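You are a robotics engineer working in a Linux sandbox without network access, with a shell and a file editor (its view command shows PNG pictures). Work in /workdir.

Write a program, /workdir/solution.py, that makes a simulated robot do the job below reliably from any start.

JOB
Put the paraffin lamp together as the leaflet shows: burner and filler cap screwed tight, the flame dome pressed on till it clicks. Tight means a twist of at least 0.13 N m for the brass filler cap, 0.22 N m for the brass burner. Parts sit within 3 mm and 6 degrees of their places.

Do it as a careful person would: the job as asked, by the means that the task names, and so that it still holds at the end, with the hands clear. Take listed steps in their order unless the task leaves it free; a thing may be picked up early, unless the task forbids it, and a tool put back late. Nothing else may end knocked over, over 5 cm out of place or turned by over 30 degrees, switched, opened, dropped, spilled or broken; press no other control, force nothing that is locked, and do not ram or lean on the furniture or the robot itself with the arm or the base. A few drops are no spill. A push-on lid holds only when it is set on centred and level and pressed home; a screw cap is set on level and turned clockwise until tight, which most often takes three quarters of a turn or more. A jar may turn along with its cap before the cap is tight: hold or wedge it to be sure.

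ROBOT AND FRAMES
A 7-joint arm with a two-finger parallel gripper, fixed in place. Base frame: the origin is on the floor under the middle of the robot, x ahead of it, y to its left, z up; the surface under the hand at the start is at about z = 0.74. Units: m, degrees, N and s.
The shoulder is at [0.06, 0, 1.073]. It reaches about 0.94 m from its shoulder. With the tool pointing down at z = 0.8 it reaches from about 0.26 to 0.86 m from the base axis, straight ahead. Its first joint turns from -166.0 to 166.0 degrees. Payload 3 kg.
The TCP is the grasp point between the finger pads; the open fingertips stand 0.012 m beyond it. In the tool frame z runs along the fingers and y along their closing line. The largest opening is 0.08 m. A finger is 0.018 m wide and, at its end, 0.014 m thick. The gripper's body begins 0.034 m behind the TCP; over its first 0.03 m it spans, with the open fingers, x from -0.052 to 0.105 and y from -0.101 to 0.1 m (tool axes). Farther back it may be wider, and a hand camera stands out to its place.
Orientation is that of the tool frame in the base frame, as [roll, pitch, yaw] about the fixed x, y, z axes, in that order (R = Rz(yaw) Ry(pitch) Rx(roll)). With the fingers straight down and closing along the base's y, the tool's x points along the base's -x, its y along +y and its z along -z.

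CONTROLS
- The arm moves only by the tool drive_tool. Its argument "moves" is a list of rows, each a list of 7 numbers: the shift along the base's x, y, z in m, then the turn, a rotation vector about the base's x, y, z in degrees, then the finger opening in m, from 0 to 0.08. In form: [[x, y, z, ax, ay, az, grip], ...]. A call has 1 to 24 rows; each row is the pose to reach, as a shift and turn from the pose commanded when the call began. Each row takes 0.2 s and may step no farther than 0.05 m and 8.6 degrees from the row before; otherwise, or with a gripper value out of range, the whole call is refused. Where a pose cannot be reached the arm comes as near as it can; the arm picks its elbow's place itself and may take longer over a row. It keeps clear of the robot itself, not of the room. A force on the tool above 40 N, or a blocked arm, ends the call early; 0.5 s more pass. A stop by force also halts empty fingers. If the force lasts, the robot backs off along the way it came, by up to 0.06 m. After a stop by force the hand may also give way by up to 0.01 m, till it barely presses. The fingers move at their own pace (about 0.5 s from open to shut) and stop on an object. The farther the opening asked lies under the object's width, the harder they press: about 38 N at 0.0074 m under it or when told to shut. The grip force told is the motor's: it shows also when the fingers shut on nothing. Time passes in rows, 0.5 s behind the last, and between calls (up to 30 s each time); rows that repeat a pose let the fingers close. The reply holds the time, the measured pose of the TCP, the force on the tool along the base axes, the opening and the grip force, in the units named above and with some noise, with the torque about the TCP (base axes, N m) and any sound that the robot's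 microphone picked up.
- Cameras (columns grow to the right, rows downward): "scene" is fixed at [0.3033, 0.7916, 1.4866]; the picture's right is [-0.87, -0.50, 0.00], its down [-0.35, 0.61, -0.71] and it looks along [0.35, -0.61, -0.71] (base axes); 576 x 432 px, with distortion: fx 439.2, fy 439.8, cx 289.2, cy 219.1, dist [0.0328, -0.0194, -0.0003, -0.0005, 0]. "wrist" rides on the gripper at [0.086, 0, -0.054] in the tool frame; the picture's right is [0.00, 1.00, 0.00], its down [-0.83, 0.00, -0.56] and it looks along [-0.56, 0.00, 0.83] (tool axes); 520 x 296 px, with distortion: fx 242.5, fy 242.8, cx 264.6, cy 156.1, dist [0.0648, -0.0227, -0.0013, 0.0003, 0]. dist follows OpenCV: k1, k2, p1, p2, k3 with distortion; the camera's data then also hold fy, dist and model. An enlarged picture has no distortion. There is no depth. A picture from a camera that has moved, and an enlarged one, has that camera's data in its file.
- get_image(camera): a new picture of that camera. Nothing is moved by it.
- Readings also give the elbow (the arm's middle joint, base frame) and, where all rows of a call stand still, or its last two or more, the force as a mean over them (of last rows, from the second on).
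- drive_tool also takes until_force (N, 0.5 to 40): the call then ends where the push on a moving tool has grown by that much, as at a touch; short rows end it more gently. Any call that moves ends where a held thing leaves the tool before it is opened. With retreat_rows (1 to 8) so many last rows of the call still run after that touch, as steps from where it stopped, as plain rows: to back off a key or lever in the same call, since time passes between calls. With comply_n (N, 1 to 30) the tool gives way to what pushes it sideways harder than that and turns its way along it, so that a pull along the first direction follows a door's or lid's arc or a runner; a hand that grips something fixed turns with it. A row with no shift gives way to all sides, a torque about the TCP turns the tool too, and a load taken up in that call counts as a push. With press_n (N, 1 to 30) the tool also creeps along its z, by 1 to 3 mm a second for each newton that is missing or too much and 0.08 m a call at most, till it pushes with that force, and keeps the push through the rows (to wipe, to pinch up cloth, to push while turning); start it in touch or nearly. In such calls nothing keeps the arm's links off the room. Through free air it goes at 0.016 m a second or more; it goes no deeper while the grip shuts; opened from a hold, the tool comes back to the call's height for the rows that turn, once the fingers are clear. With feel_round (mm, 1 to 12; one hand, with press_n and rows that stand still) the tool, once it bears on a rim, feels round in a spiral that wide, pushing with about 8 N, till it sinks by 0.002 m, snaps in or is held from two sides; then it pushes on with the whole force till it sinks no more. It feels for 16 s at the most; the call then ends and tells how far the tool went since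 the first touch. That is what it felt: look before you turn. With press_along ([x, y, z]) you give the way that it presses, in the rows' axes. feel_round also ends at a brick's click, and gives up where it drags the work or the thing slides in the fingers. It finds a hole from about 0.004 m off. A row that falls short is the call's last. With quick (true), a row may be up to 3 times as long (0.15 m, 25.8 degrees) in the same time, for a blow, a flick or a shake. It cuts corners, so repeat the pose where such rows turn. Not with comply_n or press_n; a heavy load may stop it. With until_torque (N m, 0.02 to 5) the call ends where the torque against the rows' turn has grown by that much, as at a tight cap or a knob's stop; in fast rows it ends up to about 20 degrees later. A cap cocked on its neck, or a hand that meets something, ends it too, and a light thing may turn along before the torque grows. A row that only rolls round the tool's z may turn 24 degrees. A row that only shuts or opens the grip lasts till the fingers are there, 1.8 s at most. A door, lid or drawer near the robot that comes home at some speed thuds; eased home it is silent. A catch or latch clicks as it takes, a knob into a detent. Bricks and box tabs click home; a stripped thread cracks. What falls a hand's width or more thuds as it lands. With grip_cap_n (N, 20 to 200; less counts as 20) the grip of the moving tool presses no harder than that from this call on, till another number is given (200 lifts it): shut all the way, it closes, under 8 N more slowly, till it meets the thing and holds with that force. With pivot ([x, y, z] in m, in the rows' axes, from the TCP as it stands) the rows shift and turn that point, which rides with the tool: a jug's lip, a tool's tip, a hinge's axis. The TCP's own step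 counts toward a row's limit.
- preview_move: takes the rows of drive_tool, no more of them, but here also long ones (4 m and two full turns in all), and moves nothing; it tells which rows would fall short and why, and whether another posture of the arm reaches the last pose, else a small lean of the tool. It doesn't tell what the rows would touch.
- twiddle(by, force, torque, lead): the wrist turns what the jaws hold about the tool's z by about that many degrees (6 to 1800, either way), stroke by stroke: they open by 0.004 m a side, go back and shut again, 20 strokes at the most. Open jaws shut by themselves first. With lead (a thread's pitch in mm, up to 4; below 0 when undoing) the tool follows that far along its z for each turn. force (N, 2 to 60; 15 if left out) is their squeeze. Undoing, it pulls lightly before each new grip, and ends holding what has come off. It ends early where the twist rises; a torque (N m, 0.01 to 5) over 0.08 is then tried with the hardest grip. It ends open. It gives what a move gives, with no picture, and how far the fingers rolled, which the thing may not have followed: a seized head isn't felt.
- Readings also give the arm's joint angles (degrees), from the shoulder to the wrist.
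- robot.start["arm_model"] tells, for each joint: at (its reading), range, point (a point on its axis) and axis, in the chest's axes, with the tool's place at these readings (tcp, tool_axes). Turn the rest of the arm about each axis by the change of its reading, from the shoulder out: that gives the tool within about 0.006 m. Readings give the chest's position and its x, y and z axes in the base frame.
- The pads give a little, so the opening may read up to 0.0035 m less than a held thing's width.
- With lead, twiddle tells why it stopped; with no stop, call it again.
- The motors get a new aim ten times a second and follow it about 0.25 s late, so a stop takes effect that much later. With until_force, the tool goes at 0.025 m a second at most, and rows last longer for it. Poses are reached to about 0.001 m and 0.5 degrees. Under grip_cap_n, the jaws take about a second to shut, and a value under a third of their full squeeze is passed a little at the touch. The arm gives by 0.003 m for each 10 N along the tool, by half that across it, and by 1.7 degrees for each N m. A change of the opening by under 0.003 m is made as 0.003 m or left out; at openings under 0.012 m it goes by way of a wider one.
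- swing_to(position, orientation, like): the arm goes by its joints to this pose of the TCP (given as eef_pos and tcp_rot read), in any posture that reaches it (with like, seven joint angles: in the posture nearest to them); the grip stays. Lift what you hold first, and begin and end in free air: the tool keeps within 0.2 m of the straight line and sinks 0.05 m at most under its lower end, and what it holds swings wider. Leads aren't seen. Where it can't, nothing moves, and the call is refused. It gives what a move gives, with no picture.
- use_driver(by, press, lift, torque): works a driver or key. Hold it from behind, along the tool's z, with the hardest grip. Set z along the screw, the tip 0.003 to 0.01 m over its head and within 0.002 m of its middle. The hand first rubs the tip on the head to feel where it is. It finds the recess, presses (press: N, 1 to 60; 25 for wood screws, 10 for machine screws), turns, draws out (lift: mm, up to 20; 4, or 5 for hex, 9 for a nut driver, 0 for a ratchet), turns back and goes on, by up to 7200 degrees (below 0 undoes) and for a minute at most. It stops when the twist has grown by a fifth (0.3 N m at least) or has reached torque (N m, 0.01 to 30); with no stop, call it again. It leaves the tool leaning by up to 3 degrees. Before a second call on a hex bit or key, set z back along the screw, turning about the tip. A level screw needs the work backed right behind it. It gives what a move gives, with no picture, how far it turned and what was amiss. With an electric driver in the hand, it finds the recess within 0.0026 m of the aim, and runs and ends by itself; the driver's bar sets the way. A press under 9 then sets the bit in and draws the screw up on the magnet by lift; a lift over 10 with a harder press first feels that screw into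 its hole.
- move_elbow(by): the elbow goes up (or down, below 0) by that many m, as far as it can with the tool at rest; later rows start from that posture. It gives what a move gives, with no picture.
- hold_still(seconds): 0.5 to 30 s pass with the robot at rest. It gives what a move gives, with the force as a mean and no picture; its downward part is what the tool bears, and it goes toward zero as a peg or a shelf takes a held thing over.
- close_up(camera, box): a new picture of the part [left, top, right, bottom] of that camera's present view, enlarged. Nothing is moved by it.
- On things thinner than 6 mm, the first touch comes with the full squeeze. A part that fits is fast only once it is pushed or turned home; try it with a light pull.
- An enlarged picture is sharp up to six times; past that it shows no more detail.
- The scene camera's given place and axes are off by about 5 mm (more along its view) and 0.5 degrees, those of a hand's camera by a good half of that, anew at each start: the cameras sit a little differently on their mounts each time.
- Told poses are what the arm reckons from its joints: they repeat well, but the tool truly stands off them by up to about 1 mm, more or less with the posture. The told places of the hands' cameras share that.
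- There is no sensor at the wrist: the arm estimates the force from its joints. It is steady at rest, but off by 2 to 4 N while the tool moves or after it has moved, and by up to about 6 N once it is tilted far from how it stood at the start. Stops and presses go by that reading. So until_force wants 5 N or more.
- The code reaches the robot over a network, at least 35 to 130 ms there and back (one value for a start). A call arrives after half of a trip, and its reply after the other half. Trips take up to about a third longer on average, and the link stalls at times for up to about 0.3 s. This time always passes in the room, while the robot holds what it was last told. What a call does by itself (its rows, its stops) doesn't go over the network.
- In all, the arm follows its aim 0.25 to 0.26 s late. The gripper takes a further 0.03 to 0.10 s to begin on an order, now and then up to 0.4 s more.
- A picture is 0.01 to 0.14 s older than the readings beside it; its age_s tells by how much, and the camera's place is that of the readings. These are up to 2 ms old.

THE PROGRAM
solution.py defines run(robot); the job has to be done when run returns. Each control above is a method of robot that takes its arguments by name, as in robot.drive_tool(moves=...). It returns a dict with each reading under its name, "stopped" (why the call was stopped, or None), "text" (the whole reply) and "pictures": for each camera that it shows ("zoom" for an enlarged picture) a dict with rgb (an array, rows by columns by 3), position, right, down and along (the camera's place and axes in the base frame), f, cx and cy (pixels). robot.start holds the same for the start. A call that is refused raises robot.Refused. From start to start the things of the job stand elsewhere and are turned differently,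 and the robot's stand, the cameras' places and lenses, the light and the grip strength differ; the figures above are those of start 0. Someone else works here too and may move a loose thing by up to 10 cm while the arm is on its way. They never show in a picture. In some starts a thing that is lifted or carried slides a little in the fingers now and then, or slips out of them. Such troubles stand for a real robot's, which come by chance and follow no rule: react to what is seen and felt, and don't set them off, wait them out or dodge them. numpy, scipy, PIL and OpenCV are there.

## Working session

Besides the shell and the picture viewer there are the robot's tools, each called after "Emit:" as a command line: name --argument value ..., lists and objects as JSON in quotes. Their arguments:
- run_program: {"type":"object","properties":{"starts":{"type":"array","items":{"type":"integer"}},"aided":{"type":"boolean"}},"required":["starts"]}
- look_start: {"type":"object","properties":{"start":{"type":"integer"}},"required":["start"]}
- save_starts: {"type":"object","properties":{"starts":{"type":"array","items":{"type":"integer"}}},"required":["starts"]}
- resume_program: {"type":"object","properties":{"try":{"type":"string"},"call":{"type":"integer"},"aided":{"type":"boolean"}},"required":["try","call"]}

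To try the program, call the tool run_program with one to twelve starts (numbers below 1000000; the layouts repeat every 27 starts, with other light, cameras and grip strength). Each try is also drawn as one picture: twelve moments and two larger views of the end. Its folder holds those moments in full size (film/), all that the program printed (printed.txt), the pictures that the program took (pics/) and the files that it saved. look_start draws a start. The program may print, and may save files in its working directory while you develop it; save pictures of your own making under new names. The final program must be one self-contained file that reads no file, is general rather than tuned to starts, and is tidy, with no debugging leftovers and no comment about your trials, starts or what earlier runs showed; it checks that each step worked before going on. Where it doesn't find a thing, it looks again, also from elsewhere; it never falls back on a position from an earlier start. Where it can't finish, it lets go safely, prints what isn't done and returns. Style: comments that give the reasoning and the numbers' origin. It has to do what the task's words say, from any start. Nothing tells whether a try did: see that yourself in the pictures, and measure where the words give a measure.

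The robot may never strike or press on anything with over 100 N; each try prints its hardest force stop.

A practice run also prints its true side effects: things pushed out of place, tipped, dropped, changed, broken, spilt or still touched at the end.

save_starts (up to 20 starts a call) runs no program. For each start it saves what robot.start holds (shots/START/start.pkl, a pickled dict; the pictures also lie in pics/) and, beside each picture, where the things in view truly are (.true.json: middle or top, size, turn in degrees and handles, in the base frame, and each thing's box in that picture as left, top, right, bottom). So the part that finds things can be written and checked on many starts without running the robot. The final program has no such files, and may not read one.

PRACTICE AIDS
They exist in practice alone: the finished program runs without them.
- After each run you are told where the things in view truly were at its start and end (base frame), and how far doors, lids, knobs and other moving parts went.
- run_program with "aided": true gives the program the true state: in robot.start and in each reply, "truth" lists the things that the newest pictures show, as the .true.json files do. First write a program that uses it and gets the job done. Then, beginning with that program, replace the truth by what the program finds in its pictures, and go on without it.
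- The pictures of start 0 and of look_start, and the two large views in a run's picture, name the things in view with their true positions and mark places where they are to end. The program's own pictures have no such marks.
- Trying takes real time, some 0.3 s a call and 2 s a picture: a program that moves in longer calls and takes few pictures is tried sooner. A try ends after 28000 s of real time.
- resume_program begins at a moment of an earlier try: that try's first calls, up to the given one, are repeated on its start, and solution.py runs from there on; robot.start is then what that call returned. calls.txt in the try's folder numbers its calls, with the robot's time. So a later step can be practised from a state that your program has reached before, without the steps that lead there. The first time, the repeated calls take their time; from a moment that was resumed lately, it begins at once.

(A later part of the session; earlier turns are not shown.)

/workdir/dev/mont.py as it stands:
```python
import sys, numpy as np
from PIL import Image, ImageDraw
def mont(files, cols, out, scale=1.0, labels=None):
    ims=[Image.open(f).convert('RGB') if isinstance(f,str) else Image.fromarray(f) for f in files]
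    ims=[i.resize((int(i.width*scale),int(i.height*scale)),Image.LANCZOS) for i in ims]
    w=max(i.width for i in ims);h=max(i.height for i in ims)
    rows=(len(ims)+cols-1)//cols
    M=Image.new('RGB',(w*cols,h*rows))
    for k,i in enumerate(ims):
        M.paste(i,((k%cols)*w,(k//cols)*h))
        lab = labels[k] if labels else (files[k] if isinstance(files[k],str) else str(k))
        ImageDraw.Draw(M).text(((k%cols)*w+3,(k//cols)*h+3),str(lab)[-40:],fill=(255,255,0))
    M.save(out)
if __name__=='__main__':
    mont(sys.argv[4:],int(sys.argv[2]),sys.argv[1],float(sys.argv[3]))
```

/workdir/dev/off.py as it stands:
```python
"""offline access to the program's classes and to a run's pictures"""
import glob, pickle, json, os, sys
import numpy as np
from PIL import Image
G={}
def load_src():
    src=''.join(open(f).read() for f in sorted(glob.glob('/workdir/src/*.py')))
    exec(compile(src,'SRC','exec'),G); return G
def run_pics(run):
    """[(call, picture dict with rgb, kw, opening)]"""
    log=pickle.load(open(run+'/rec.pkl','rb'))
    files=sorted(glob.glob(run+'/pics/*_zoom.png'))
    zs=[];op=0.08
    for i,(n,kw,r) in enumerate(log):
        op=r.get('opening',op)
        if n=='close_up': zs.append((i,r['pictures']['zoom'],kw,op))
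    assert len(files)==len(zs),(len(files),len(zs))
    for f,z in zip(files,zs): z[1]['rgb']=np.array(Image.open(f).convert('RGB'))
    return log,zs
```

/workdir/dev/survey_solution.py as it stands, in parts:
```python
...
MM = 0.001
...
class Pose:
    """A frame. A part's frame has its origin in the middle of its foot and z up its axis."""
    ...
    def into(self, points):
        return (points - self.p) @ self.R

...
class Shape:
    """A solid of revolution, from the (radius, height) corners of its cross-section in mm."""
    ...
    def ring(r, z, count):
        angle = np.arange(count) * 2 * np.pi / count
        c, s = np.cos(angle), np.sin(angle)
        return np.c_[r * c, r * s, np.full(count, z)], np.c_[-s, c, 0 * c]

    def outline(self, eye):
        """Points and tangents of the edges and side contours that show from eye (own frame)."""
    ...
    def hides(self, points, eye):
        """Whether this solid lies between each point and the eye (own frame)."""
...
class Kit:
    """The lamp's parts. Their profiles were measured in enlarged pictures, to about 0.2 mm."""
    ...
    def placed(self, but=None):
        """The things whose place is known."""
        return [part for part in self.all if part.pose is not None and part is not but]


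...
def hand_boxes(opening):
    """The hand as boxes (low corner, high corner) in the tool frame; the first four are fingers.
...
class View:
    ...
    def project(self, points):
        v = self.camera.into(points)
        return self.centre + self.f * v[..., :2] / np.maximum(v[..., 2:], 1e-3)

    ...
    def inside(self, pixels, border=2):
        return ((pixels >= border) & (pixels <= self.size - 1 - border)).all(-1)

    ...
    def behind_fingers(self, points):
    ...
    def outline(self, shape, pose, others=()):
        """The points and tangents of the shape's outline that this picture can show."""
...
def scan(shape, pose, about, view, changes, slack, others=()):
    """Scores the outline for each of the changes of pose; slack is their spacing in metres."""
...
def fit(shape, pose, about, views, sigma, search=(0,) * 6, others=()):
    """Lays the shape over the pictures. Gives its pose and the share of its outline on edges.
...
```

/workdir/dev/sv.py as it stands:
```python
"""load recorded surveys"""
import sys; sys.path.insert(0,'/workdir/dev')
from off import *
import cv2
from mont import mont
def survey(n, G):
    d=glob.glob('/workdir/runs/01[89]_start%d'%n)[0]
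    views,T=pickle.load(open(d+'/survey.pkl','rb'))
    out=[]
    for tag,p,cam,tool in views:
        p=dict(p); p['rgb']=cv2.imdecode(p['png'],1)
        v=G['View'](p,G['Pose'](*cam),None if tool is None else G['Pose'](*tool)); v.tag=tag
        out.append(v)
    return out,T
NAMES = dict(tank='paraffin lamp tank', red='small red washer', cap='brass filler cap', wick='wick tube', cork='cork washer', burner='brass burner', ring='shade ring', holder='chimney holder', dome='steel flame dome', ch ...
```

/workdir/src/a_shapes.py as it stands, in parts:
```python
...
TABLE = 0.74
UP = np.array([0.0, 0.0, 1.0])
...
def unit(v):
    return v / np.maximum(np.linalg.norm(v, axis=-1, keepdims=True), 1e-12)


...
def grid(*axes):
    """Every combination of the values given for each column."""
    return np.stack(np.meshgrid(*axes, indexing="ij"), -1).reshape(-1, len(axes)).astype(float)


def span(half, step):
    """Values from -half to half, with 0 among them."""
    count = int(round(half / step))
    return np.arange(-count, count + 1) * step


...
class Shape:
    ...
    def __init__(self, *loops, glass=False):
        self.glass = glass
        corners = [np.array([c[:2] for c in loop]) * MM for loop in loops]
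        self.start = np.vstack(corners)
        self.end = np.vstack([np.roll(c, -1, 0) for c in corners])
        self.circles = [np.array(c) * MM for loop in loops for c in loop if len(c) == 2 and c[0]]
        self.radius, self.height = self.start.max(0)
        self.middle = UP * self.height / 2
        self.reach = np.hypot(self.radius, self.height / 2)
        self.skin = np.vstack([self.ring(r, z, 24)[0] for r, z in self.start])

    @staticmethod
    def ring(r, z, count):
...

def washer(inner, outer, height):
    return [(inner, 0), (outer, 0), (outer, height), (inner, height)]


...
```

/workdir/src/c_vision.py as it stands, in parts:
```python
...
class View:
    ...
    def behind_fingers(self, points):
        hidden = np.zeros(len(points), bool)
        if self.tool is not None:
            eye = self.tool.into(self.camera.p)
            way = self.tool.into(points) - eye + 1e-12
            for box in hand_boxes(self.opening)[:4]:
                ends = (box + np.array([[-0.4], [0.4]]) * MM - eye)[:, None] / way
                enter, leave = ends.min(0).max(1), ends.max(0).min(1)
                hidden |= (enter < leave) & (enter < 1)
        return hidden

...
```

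View /tmp/m.png

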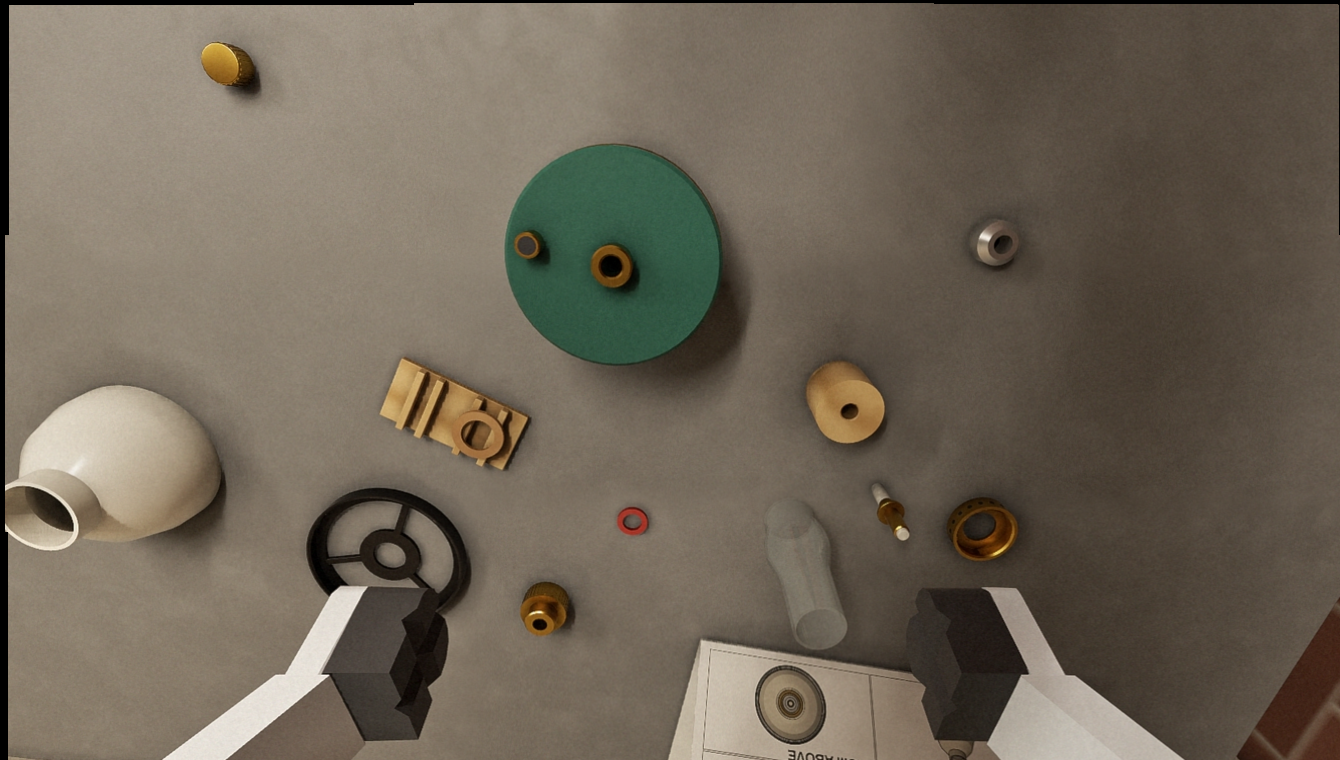

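```bash
cd /workdir && cat >> dev/sv.py <<'EOF'
def stitch(tiles,G):
    f=max(t.f for t in tiles)
    lo=np.max([ -t.centre*f/t.f for t in tiles if t.tag[2][0]==0],0)[0], np.max([ -t.centre*f/t.f for t in tiles if t.tag[2][1]==0],0)[1]
    hi=np.min([ (t.size-1-t.centre)*f/t.f for t in tiles if t.tag[2][0]==2],0)[0], np.min([ (t.size-1-t.centre)*f/t.f for t in tiles if t.tag[2][1]==2],0)[1]
    c=-np.array(lo)-1; size=tuple((np.array(hi)-lo-2).astype(int))
    out=0;W=1e-9
    for t in tiles:
        s=f/t.f
        M=np.c_[np.eye(2)*s, c-s*t.centre]
        h,w=t.rgb.shape[:2]
        wt=np.outer(np.hanning(h),np.hanning(w)).astype(np.float32)
        out=out+cv2.warpAffine(t.rgb*wt[...,None],M,size); W=W+cv2.warpAffine(wt,M,size)
    return dict(rgb=(out/W[...,None]).astype(np.uint8),f=f,cx=c[0],cy=c[1])
def panos(n,G):
    fn='/workdir/dev/pano/%d.pkl'%n
    if not os.path.exists(fn):
        os.makedirs('/workdir/dev/pano',exist_ok=True)
        vs,T=survey(n,G); out=[]
        for k in range(3):
            t=[v for v in vs if v.tag[:2]==('wrist',k) and v.tag[2]!='all']
            out.append((stitch(t,G),(t[4].camera.p,t[4].camera.R),(t[4].tool.p,t[4].tool.R)))
        pickle.dump((out,T),open(fn,'wb'))
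    out,T=pickle.load(open(fn,'rb'))
    return [G['View'](p,G['Pose'](*c),G['Pose'](*t)) for p,c,t in out],T
EOF
cat > dev/f1.py <<'EOF'
from sv import *
G=load_src(); globals().update(G)
np.set_printoptions(suppress=True,precision=2,linewidth=200)
kit=Kit(); R={}
for n in range(20):
    vs,T=panos(n,G)
    for k,name in NAMES.items():
        p=getattr(kit,k); p.pose=Pose(T[name]['centre'][:2]+[T[name]['foot_top_z'][0]]) if name in T else None
    for v in vs:
        grey=np.median(v.rgb[::8,::8].reshape(-1,3),0)
        for k in NAMES:
            p=getattr(kit,k)
            if p.pose is None: continue
            others=kit.placed(but=p)
            cov=len(v.outline(p.shape,p.pose,others)[0])/len(p.shape.outline(p.pose.into(v.camera.p))[0])
            if cov<0.7: continue
            pose,share=fit(p.shape,p.pose,Pose(p.middle),[v],[5*MM,5*MM,0,0,0,0],[8*MM,8*MM,0,0,0,0],others)
            sc=[scan(p.shape,pose,Pose(pose.p),v,np.zeros((1,6)),s*MM,others)[0] for s in (2,3,5)]
            face=np.vstack([Shape.ring(r,z,24)[0] for r,z in (p.shape.start+p.shape.end)/2])
            face=pose.out(face[~p.shape.hides(face,pose.into(v.camera.p))])
            px=v.project(face); px=px[v.inside(px)&~v.behind_fingers(face)].round().astype(int)
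            c=np.log((v.rgb[px[:,1],px[:,0]]+4.)/grey)
            col=np.median(np.c_[c[:,0]-c[:,1],c[:,2]-c[:,1],c.mean(1)],0)
            R.setdefault(k,[]).append(np.r_[share,sc,col,(pose.p-p.pose.p)[:2]*1e3,n])
for k,r in R.items():
    r=np.array(r); print(k,len(r),len(set(r[:,-1])))
    for q in (0,10,50,90,100): print('    ',np.percentile(r[:,:-1],q,axis=0))
EOF
cd dev && time python3 f1.py
```

```text
tank 57 20
     [  0.36   0.55   0.56   0.56  -0.3   -0.51  -0.94 -10.4   -7.65]
     [ 0.58  0.77  0.75  0.71 -0.23 -0.46 -0.76 -6.45 -3.67]
     [ 0.84  0.83  0.81  0.75 -0.12 -0.33 -0.48 -0.48  0.1 ]
     [ 0.9   0.88  0.85  0.79 -0.05 -0.16 -0.18  3.46  4.37]
     [ 0.95  0.88  0.86  0.82 -0.03 -0.1  -0.1   6.47  6.33]
wick 49 20
     [  0.56   0.45   0.4    0.34   0.    -0.37  -0.71 -10.26  -8.71]
     [ 0.69  0.54  0.48  0.38  0.02 -0.27 -0.49 -5.3  -4.67]
     [ 0.78  0.61  0.57  0.46  0.07 -0.16 -0.2  -0.85 -0.43]
     [ 0.83  0.64  0.6   0.52  0.11 -0.11 -0.08  3.4   4.38]
     [ 0.89  0.81  0.72  0.64  0.13 -0.04  0.01  4.58  6.34]
cork 52 20
     [ 0.41  0.56  0.51  0.45  0.14 -0.42 -0.38 -9.89 -4.36]
     [ 0.78  0.63  0.56  0.49  0.17 -0.4  -0.05 -4.94 -3.5 ]
     [ 0.87  0.69  0.63  0.54  0.2  -0.37  0.1  -0.35  0.56]
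     [ 0.92  0.74  0.68  0.59  0.23 -0.34  0.32  4.53  6.14]
     [ 0.94  0.8   0.7   0.63  0.28 -0.3   0.38  6.37  8.99]
burner 45 20
     [ 0.31  0.46  0.47  0.49  0.21 -1.13 -1.53 -9.57 -5.99]
     [ 0.76  0.76  0.72  0.66  0.26 -1.11 -1.28 -5.13 -3.54]
     [ 0.91  0.82  0.79  0.72  0.34 -1.06 -0.87 -0.37  0.33]
     [ 0.95  0.86  0.83  0.76  0.51 -0.99 -0.5   3.54  5.29]
     [ 0.98  0.88  0.86  0.79  0.58 -0.83 -0.2   4.67  8.43]
holder 45 20
     [ 0.56  0.79  0.78  0.72  0.24 -1.09 -1.58 -7.74 -6.18]
     [ 0.65  0.84  0.82  0.78  0.27 -1.05 -1.3  -4.45 -4.78]
     [ 0.86  0.88  0.86  0.83  0.35 -0.94 -1.03 -0.03 -0.11]
     [ 0.91  0.91  0.89  0.88  0.52 -0.86 -0.59  4.32  4.44]
     [ 0.93  0.93  0.91  0.9   0.57 -0.82 -0.5   5.08  6.43]
dome 44 20
     [  0.67   0.5    0.47   0.44  -0.07  -0.05  -0.52 -10.11  -7.51]
     [ 0.79  0.61  0.56  0.5  -0.04 -0.04 -0.31 -4.58 -5.5 ]
     [ 0.86  0.7   0.66  0.57  0.02 -0.01 -0.11 -0.61 -0.6 ]
     [0.92 0.76 0.71 0.64 0.05 0.01 0.18 4.18 4.14]
     [0.95 0.8  0.77 0.66 0.08 0.02 0.44 5.88 6.17]
block 46 18
     [  0.52   0.77   0.7    0.65   0.08  -0.42  -0.43 -10.22  -7.31]
     [ 0.71  0.82  0.78  0.69  0.11 -0.39 -0.23 -5.93 -4.56]
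     [ 0.84  0.87  0.84  0.72  0.17 -0.35  0.1  -0.43 -0.19]
     [ 0.88  0.89  0.86  0.76  0.21 -0.33  0.34  3.18  4.48]
     [ 0.89  0.92  0.89  0.77  0.26 -0.3   0.43  4.95  6.21]
red 47 19
     [ 0.82  0.85  0.8   0.7   0.76 -0.18 -1.07 -8.93 -4.81]
     [ 0.92  0.87  0.83  0.76  0.8  -0.13 -0.58 -5.43 -3.72]
     [ 0.97  0.91  0.88  0.82  0.91 -0.1  -0.32 -0.58  0.59]
     [ 0.99  0.94  0.92  0.86  1.   -0.06 -0.11  4.22  5.62]
     [ 1.    0.96  0.94  0.88  1.17 -0.05 -0.04  5.92 10.46]
cap 42 20
     [ 0.65  0.7   0.66  0.62  0.08 -0.99 -0.91 -9.4  -4.97]
     [ 0.7   0.76  0.72  0.67  0.19 -0.96 -0.68 -4.72 -3.18]
     [ 0.83  0.81  0.79  0.72  0.26 -0.84 -0.45 -0.9   0.25]
     [ 0.92  0.86  0.84  0.79  0.3  -0.67 -0.21  4.76  4.91]
     [ 0.94  0.89  0.88  0.83  0.3  -0.59 -0.06  6.51  9.54]
ring 43 20
     [  0.51   0.63   0.62   0.61   0.04  -0.11  -1.74 -10.48  -4.28]
     [ 0.58  0.75  0.74  0.71  0.05 -0.11 -1.63 -5.04 -2.4 ]
     [ 0.75  0.82  0.81  0.78  0.08 -0.09 -1.43 -1.07  0.42]
     [ 0.82  0.85  0.84  0.82  0.1  -0.06 -1.26  5.16  5.49]
     [ 0.89  0.88  0.87  0.84  0.13 -0.05 -1.08  7.16  7.53]
chimney 32 19
     [  0.47   0.31   0.29   0.25  -0.13   0.    -0.16 -10.86  -6.78]
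     [ 0.62  0.41  0.39  0.35 -0.1   0.01 -0.05 -3.97 -4.89]
     [ 0.73  0.56  0.53  0.49 -0.05  0.02  0.15 -1.14  0.44]
     [ 0.81  0.65  0.63  0.58 -0.03  0.03  0.3   2.78  4.42]
     [ 0.83  0.74  0.72  0.67 -0.01  0.05  0.41  3.97  7.74]
shade 29 20
     [  0.33   0.26   0.25   0.24  -0.11  -0.     0.15 -10.01  -5.26]
     [ 0.53  0.75  0.72  0.65 -0.08  0.    0.34 -3.79 -1.62]
     [ 0.9   0.84  0.82  0.75 -0.05  0.03  0.45 -0.36  0.14]
     [ 0.94  0.87  0.84  0.77 -0.02  0.05  0.52  5.82  6.17]
     [ 0.96  0.9   0.87  0.79 -0.01  0.09  0.59  7.14  9.61]
real	0m36.682s
user	0m39.621s
sys	0m0.977s
```

```bash
cd /workdir && cp -r src dev/src_v1 && python3 - <<'EOF'
import re
s=open('src/a_shapes.py').read()
s=s.replace('''        self.skin = np.vstack([self.ring(r, z, 24)[0] for r, z in self.start])
''','''        self.skin = np.vstack([self.ring(r, z, 24)[0] for r, z in self.start])
        self.faces = np.vstack([self.ring(r, z, 16)[0] for r, z in (self.start + self.end) / 2])
''')
s=s.replace('''def washer(inner, outer, height):''','''class Slab:
    """A box (mm) that hangs under its top face; the rim of that face is its outline."""

    def __init__(self, length, width, depth):
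        self.box = np.array([(-length / 2, -width / 2, -depth), (length / 2, width / 2, 0)]) * MM
        self.skin = np.array([(1, 1, 0), (-1, 1, 0), (-1, -1, 0), (1, -1, 0)]) * self.box[1]
        self.faces = grid(span(0.8, 0.1), span(0.8, 0.1), [0]) * self.box[1]
        self.middle, self.reach = np.zeros(3), np.linalg.norm(self.box[1])

    def outline(self, eye):
        sides = np.roll(self.skin, -1, 0) - self.skin
        points = self.skin + np.linspace(0.01, 0.99, 40)[:, None, None] * sides
        return points.transpose(1, 0, 2).reshape(-1, 3), np.repeat(unit(sides), 40, 0)

    def hides(self, points, eye):
        return box_hides(self.box, points, eye)


def box_hides(box, points, eye):
    ends = (box - eye)[:, None] / (points - eye + 1e-12)
    enter, leave = ends.min(0).max(1), ends.max(0).min(1)
    return (enter < leave) & (enter < 1) & (leave > 0)


def washer(inner, outer, height):''')
open('src/a_shapes.py','w').write(s)
s=open('src/c_vision.py').read()
s=s.replace('''            eye = self.tool.into(self.camera.p)
            way = self.tool.into(points) - eye + 1e-12
            for box in hand_boxes(self.opening)[:4]:
                ends = (box + np.array([[-0.4], [0.4]]) * MM - eye)[:, None] / way
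                enter, leave = ends.min(0).max(1), ends.max(0).min(1)
                hidden |= (enter < leave) & (enter < 1)
''','''            for box in hand_boxes(self.opening)[:4] + np.array([[-0.4], [0.4]]) * MM:
                hidden |= box_hides(box, self.tool.into(points), self.tool.into(self.camera.p))
''')
open('src/c_vision.py','w').write(s)
EOF
cat > dev/f2.py <<'EOF'
from sv import *
import time
G=load_src(); globals().update(G)
np.set_printoptions(suppress=True,precision=2,linewidth=200)
TINT=dict(tank=(-0.15,-0.3,-0.5),wick=(0.07,-0.2,-0.3),cork=(0.2,-0.37,0.05),block=(0.17,-0.35,0.05),burner=(0.38,-1,-0.9),holder=(0.38,-0.95,-1),cap=(0.25,-0.82,-0.5),
 dome=(0,0,-0.1),red=(0.92,-0.1,-0.4),ring=(0.08,-0.09,-1.45),chimney=(-0.05,0.02,0.15),shade=(-0.05,0.03,0.45),leaflet=(0,0,0.4),board=(0.15,-0.4,0))
CELL,STEP=0.06,3*MM
def tint(part,pose,v,others):
    face=part.shape.faces
    face=pose.out(face[~part.shape.hides(face+UP*1e-5,pose.into(v.camera.p))])
    px=v.project(face); px=px[v.inside(px)&~v.behind_fingers(face)].round().astype(int)
    if len(px)<5: return 0
    c=np.log((v.rgb[px[:,1],px[:,0]]+4.)/v.grey)
    col=np.median(np.c_[c[:,0]-c[:,1],c[:,2]-c[:,1],c.mean(1)],0)
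    return 1/(1+(((col-part.tint)/[0.3,0.35,0.9])**4).sum())
def cover(part,pose,v,others):
    return len(v.outline(part.shape,pose,others)[0])/len(part.shape.outline(pose.into(v.camera.p))[0])
def seek(part,v,rests,spots,others,step=STEP):
    changes=grid(span(CELL/2,step),span(CELL/2,step),[0],[0],[0],[0]); leads=[]
    for spot,rest in itertools.product(spots[v.inside(v.project(spots),-30)],rests):
        pose=Pose(spot+rest.p,rest.R)
        sc=scan(part.shape,pose,Pose(pose.p),v,changes,step)
        leads.append((sc.max(),Pose(pose.p+changes[sc.argmax(),:3],rest.R)))
    leads.sort(key=lambda l:-l[0])
    leads=[(s*tint(part,p,v,others)*cover(part,p,v,others)**0.5,p) for s,p in leads[:40]]
    leads.sort(key=lambda l:-l[0]); out=[]
    for s,p in leads[:5]:
        pose,share=fit(part.shape,p,Pose(p.out(part.shape.middle)),[v],[3*MM,3*MM,3*MM,0,0,0],[3*MM,3*MM,0,0,0,0],others)
        t,c=tint(part,pose,v,others),cover(part,pose,v,others)
        a=scan(part.shape,pose,Pose(pose.p),v,np.zeros((1,6)),1.5*MM,others)[0]
        out.append((share*t*c**.5,share,a,t,c,pose))
    return out
if __name__=='__main__':
  for n in map(int,sys.argv[1:]):
    kit=Kit(); vs,T=panos(n,G); t0=time.time()
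    for v in vs: v.grey=np.median(vs[1].rgb[::8,::8].reshape(-1,3),0)
    spots=grid(span(1,CELL),span(1,CELL),[TABLE]); r=np.hypot(spots[:,0]-0.06,spots[:,1]); spots=spots[(r>0.28)&(r<0.95)]
    line=''
    for k in 'tank shade ring chimney block holder cork burner dome wick cap red'.split():
        part=getattr(kit,k); part.tint=np.array(TINT[k])
        c=sum([seek(part,v,[Pose(UP*part.rest)],spots,kit.placed(but=part)) for v in vs],[])
        c.sort(key=lambda l:-l[0]); part.pose=c[0][-1]
        tp=np.array(T[NAMES[k]]['centre'][:2]) if NAMES[k] in T else part.pose.p[:2]
        good=[x for x in c if np.linalg.norm(x[-1].p[:2]-tp)<0.016]; bad=[x for x in c if np.linalg.norm(x[-1].p[:2]-tp)>=0.016]
        print(n,k,'true',np.array(good[0][:-1]) if good else None,'false',np.array(bad[0][:-1]) if bad else None, bad[0][-1].p[:2] if bad else '', 'WRONG' if not good or (bad and bad[0][0]>good[0][0]) else '')
    print('time',time.time()-t0)
EOF
cd dev && (OMP_NUM_THREADS=1 python3 f2.py 0 1 2 3 4 5 6 7 8 9 > /tmp/a.txt & OMP_NUM_THREADS=1 python3 f2.py 10 11 12 13 14 15 16 17 18 19 > /tmp/b.txt; wait); head -13 /tmp/a.txt; grep -h WRONG /tmp/a.txt /tmp/b.txt; for k in tank shade ring chimney block holder cork burner dome wick cap red; do echo $k; cat /tmp/a.txt /tmp/b.txt | grep " $k true" | sed 's/\[ */ /g' | sort -k4 -n | head -2 | cut -c1-60;  cat /tmp/a.txt /tmp/b.txt | grep " $k true" | sed 's/true.*false//; s/\[ */ /g' | sort -k3 -n -r | head -1; done
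```

```text
0 tank true [0.84 0.89 0.85 0.94 1.  ] false [0.23 0.41 0.49 0.57 0.99] [ 0.74 -0.05] 
0 shade true [0.91 0.91 0.86 1.   1.  ] false [0.44 0.45 0.31 0.97 1.  ] [0.85 0.21] 
0 ring true [0.83 0.84 0.82 1.   0.97] false [0.1  0.28 0.22 0.68 0.28] [0.81 0.45] 
0 chimney true [0.74 0.75 0.57 1.   1.  ] false [0.42 0.43 0.21 0.99 1.  ] [0.91 0.21] 
0 block true [0.89 0.89 0.91 1.   1.  ] false [0.57 0.57 0.51 1.   1.  ] [ 0.55 -0.  ] 
0 holder true [0.87 0.9  0.91 0.97 1.  ] false [0.16 0.4  0.46 0.41 1.  ] [0.68 0.44] 
0 cork true [0.9  0.9  0.73 1.   1.  ] false [0.45 0.46 0.28 1.   1.  ] [ 0.51 -0.03] 
0 burner true [0.91 0.92 0.8  1.   1.  ] false [0.62 0.68 0.33 0.98 0.89] [0.51 0.49] 
0 dome true [0.84 0.85 0.7  1.   1.  ] false [0.55 0.56 0.51 0.99 1.  ] [0.93 0.2 ] 
0 wick true [0.86 0.86 0.63 1.   1.  ] false [0.54 0.55 0.26 0.97 1.  ] [0.89 0.2 ] 
0 cap true [0.85 0.85 0.86 1.   1.  ] false [0.31 0.42 0.43 1.   0.53] [0.77 0.15] 
0 red true [0.98 0.98 0.9  1.   1.  ] false [0.1  0.5  0.18 0.21 1.  ] [ 0.7  -0.67] 
time 40.75040006637573
8 shade true [0.55 0.55 0.77 1.   1.  ] false [0.57 0.57 0.74 1.   1.  ] [ 0.86 -0.17] WRONG
tank
8 tank true  0.59 0.62 0.84 0.95 1.  ] false  0.37 0.41 0.32
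14 tank true  0.71 0.95 0.86 0.88 0.73] false  0.26 0.36 0.3
8 tank   0.37 0.41 0.32 0.89 1.  ]  0.63 0.21] 
shade
8 shade true  0.55 0.55 0.77 1.   1.  ] false  0.57 0.57 0.7
15 shade true  0.76 0.76 0.8  1.   1.  ] false  0.5 0.5 0.4 
8 shade   0.57 0.57 0.74 1.   1.  ]  0.86 -0.17] WRONG
ring
15 ring true  0.6  0.6  0.79 1.   1.  ] false  0.13 0.3  0.1
19 ring true  0.68 0.68 0.88 1.   1.  ] false  0.08 0.18 0.1
14 ring   0.24 0.56 0.23 0.92 0.22]  0.93 0.21] 
chimney
16 chimney true  0.56 0.8  0.76 1.   0.49] false  0.41 0.41 
8 chimney true  0.65 0.65 0.55 1.   1.  ] false  0.44 0.47 0
15 chimney   0.46 0.47 0.42 0.98 1.  ]  0.46 0.16] 
block
15 block true  0.82 0.82 0.83 1.   1.  ] false  0.47 0.47 0.
19 block true  0.82 0.83 0.86 1.   1.  ] false  0.46 0.46 0.
12 block   0.61 0.63 0.45 0.97 1.  ]  0.51 0.08] 
holder
19 holder true  0.79 0.8  0.92 1.   1.  ] false  0.11 0.35 0
15 holder true  0.8  0.8  0.87 1.   1.  ] false  0.03 0.59 0
11 holder   0.38 0.42 0.43 0.92 1.  ]  0.62 0.04] 
cork
15 cork true  0.78 0.78 0.73 1.   1.  ] false  0.42 0.42 0.2
16 cork true  0.83 0.83 0.77 1.   1.  ] false  0.38 0.5  0.5
10 cork   0.61 0.73 0.34 0.84 1.  ]  0.97 0.11] 
burner
15 burner true  0.68 0.7  0.81 0.98 1.  ] false  0.1  0.33 0
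19 burner true  0.78 0.83 0.84 0.94 1.  ] false  0.38 0.41 0
0 burner   0.62 0.68 0.33 0.98 0.89]  0.51 0.49] 
dome
15 dome true  0.71 0.71 0.67 1.   1.  ] false  0.54 0.55 0.6
19 dome true  0.81 0.81 0.82 1.   1.  ] false  0.47 0.48 0.5
6 dome   0.75 0.75 0.43 1.   0.98]  0.92 0.42] 
wick
15 wick true  0.67 0.67 0.56 1.   1.  ] false  0.5  0.51 0.2
3 wick true  0.71 0.71 0.61 1.   1.  ] false  0.52 0.55 0.38
5 wick   0.58 0.59 0.23 0.98 1.  ]  0.32 -0.69] 
cap
8 cap true  0.66 0.72 0.78 0.91 1.  ] false  0.44 0.7  0.53 
19 cap true  0.67 0.69 0.84 0.97 1.  ] false  0.34 0.47 0.61
5 cap   0.5  0.7  0.48 0.97 0.54]  0.7  -0.26] 
red
12 red true  0.41 0.51 0.61 0.98 0.69] false  0.08 0.57 0.08
7 red true  0.83 0.92 0.89 1.   0.82] false  0.09 0.62 0.22 
9 red   0.12 0.49 0.11 0.26 0.82]  -0.05  0.52] 
```

```bash
cd /workdir && cat > dev/f3.py <<'EOF'
from f2 import *
ims=[];lab=[]
for n in range(20):
    kit=Kit(); vs,T=panos(n,G); t0=time.time()
    sc=[v for v in survey(n,G)[0] if v.tag[0]=='scene']
    ims.append(sc[0].rgb); lab.append(str(n))
mont(ims,5,'/tmp/m.png',0.6,lab)
EOF
cd dev && python3 f3.py
```

```text
(no output)
```

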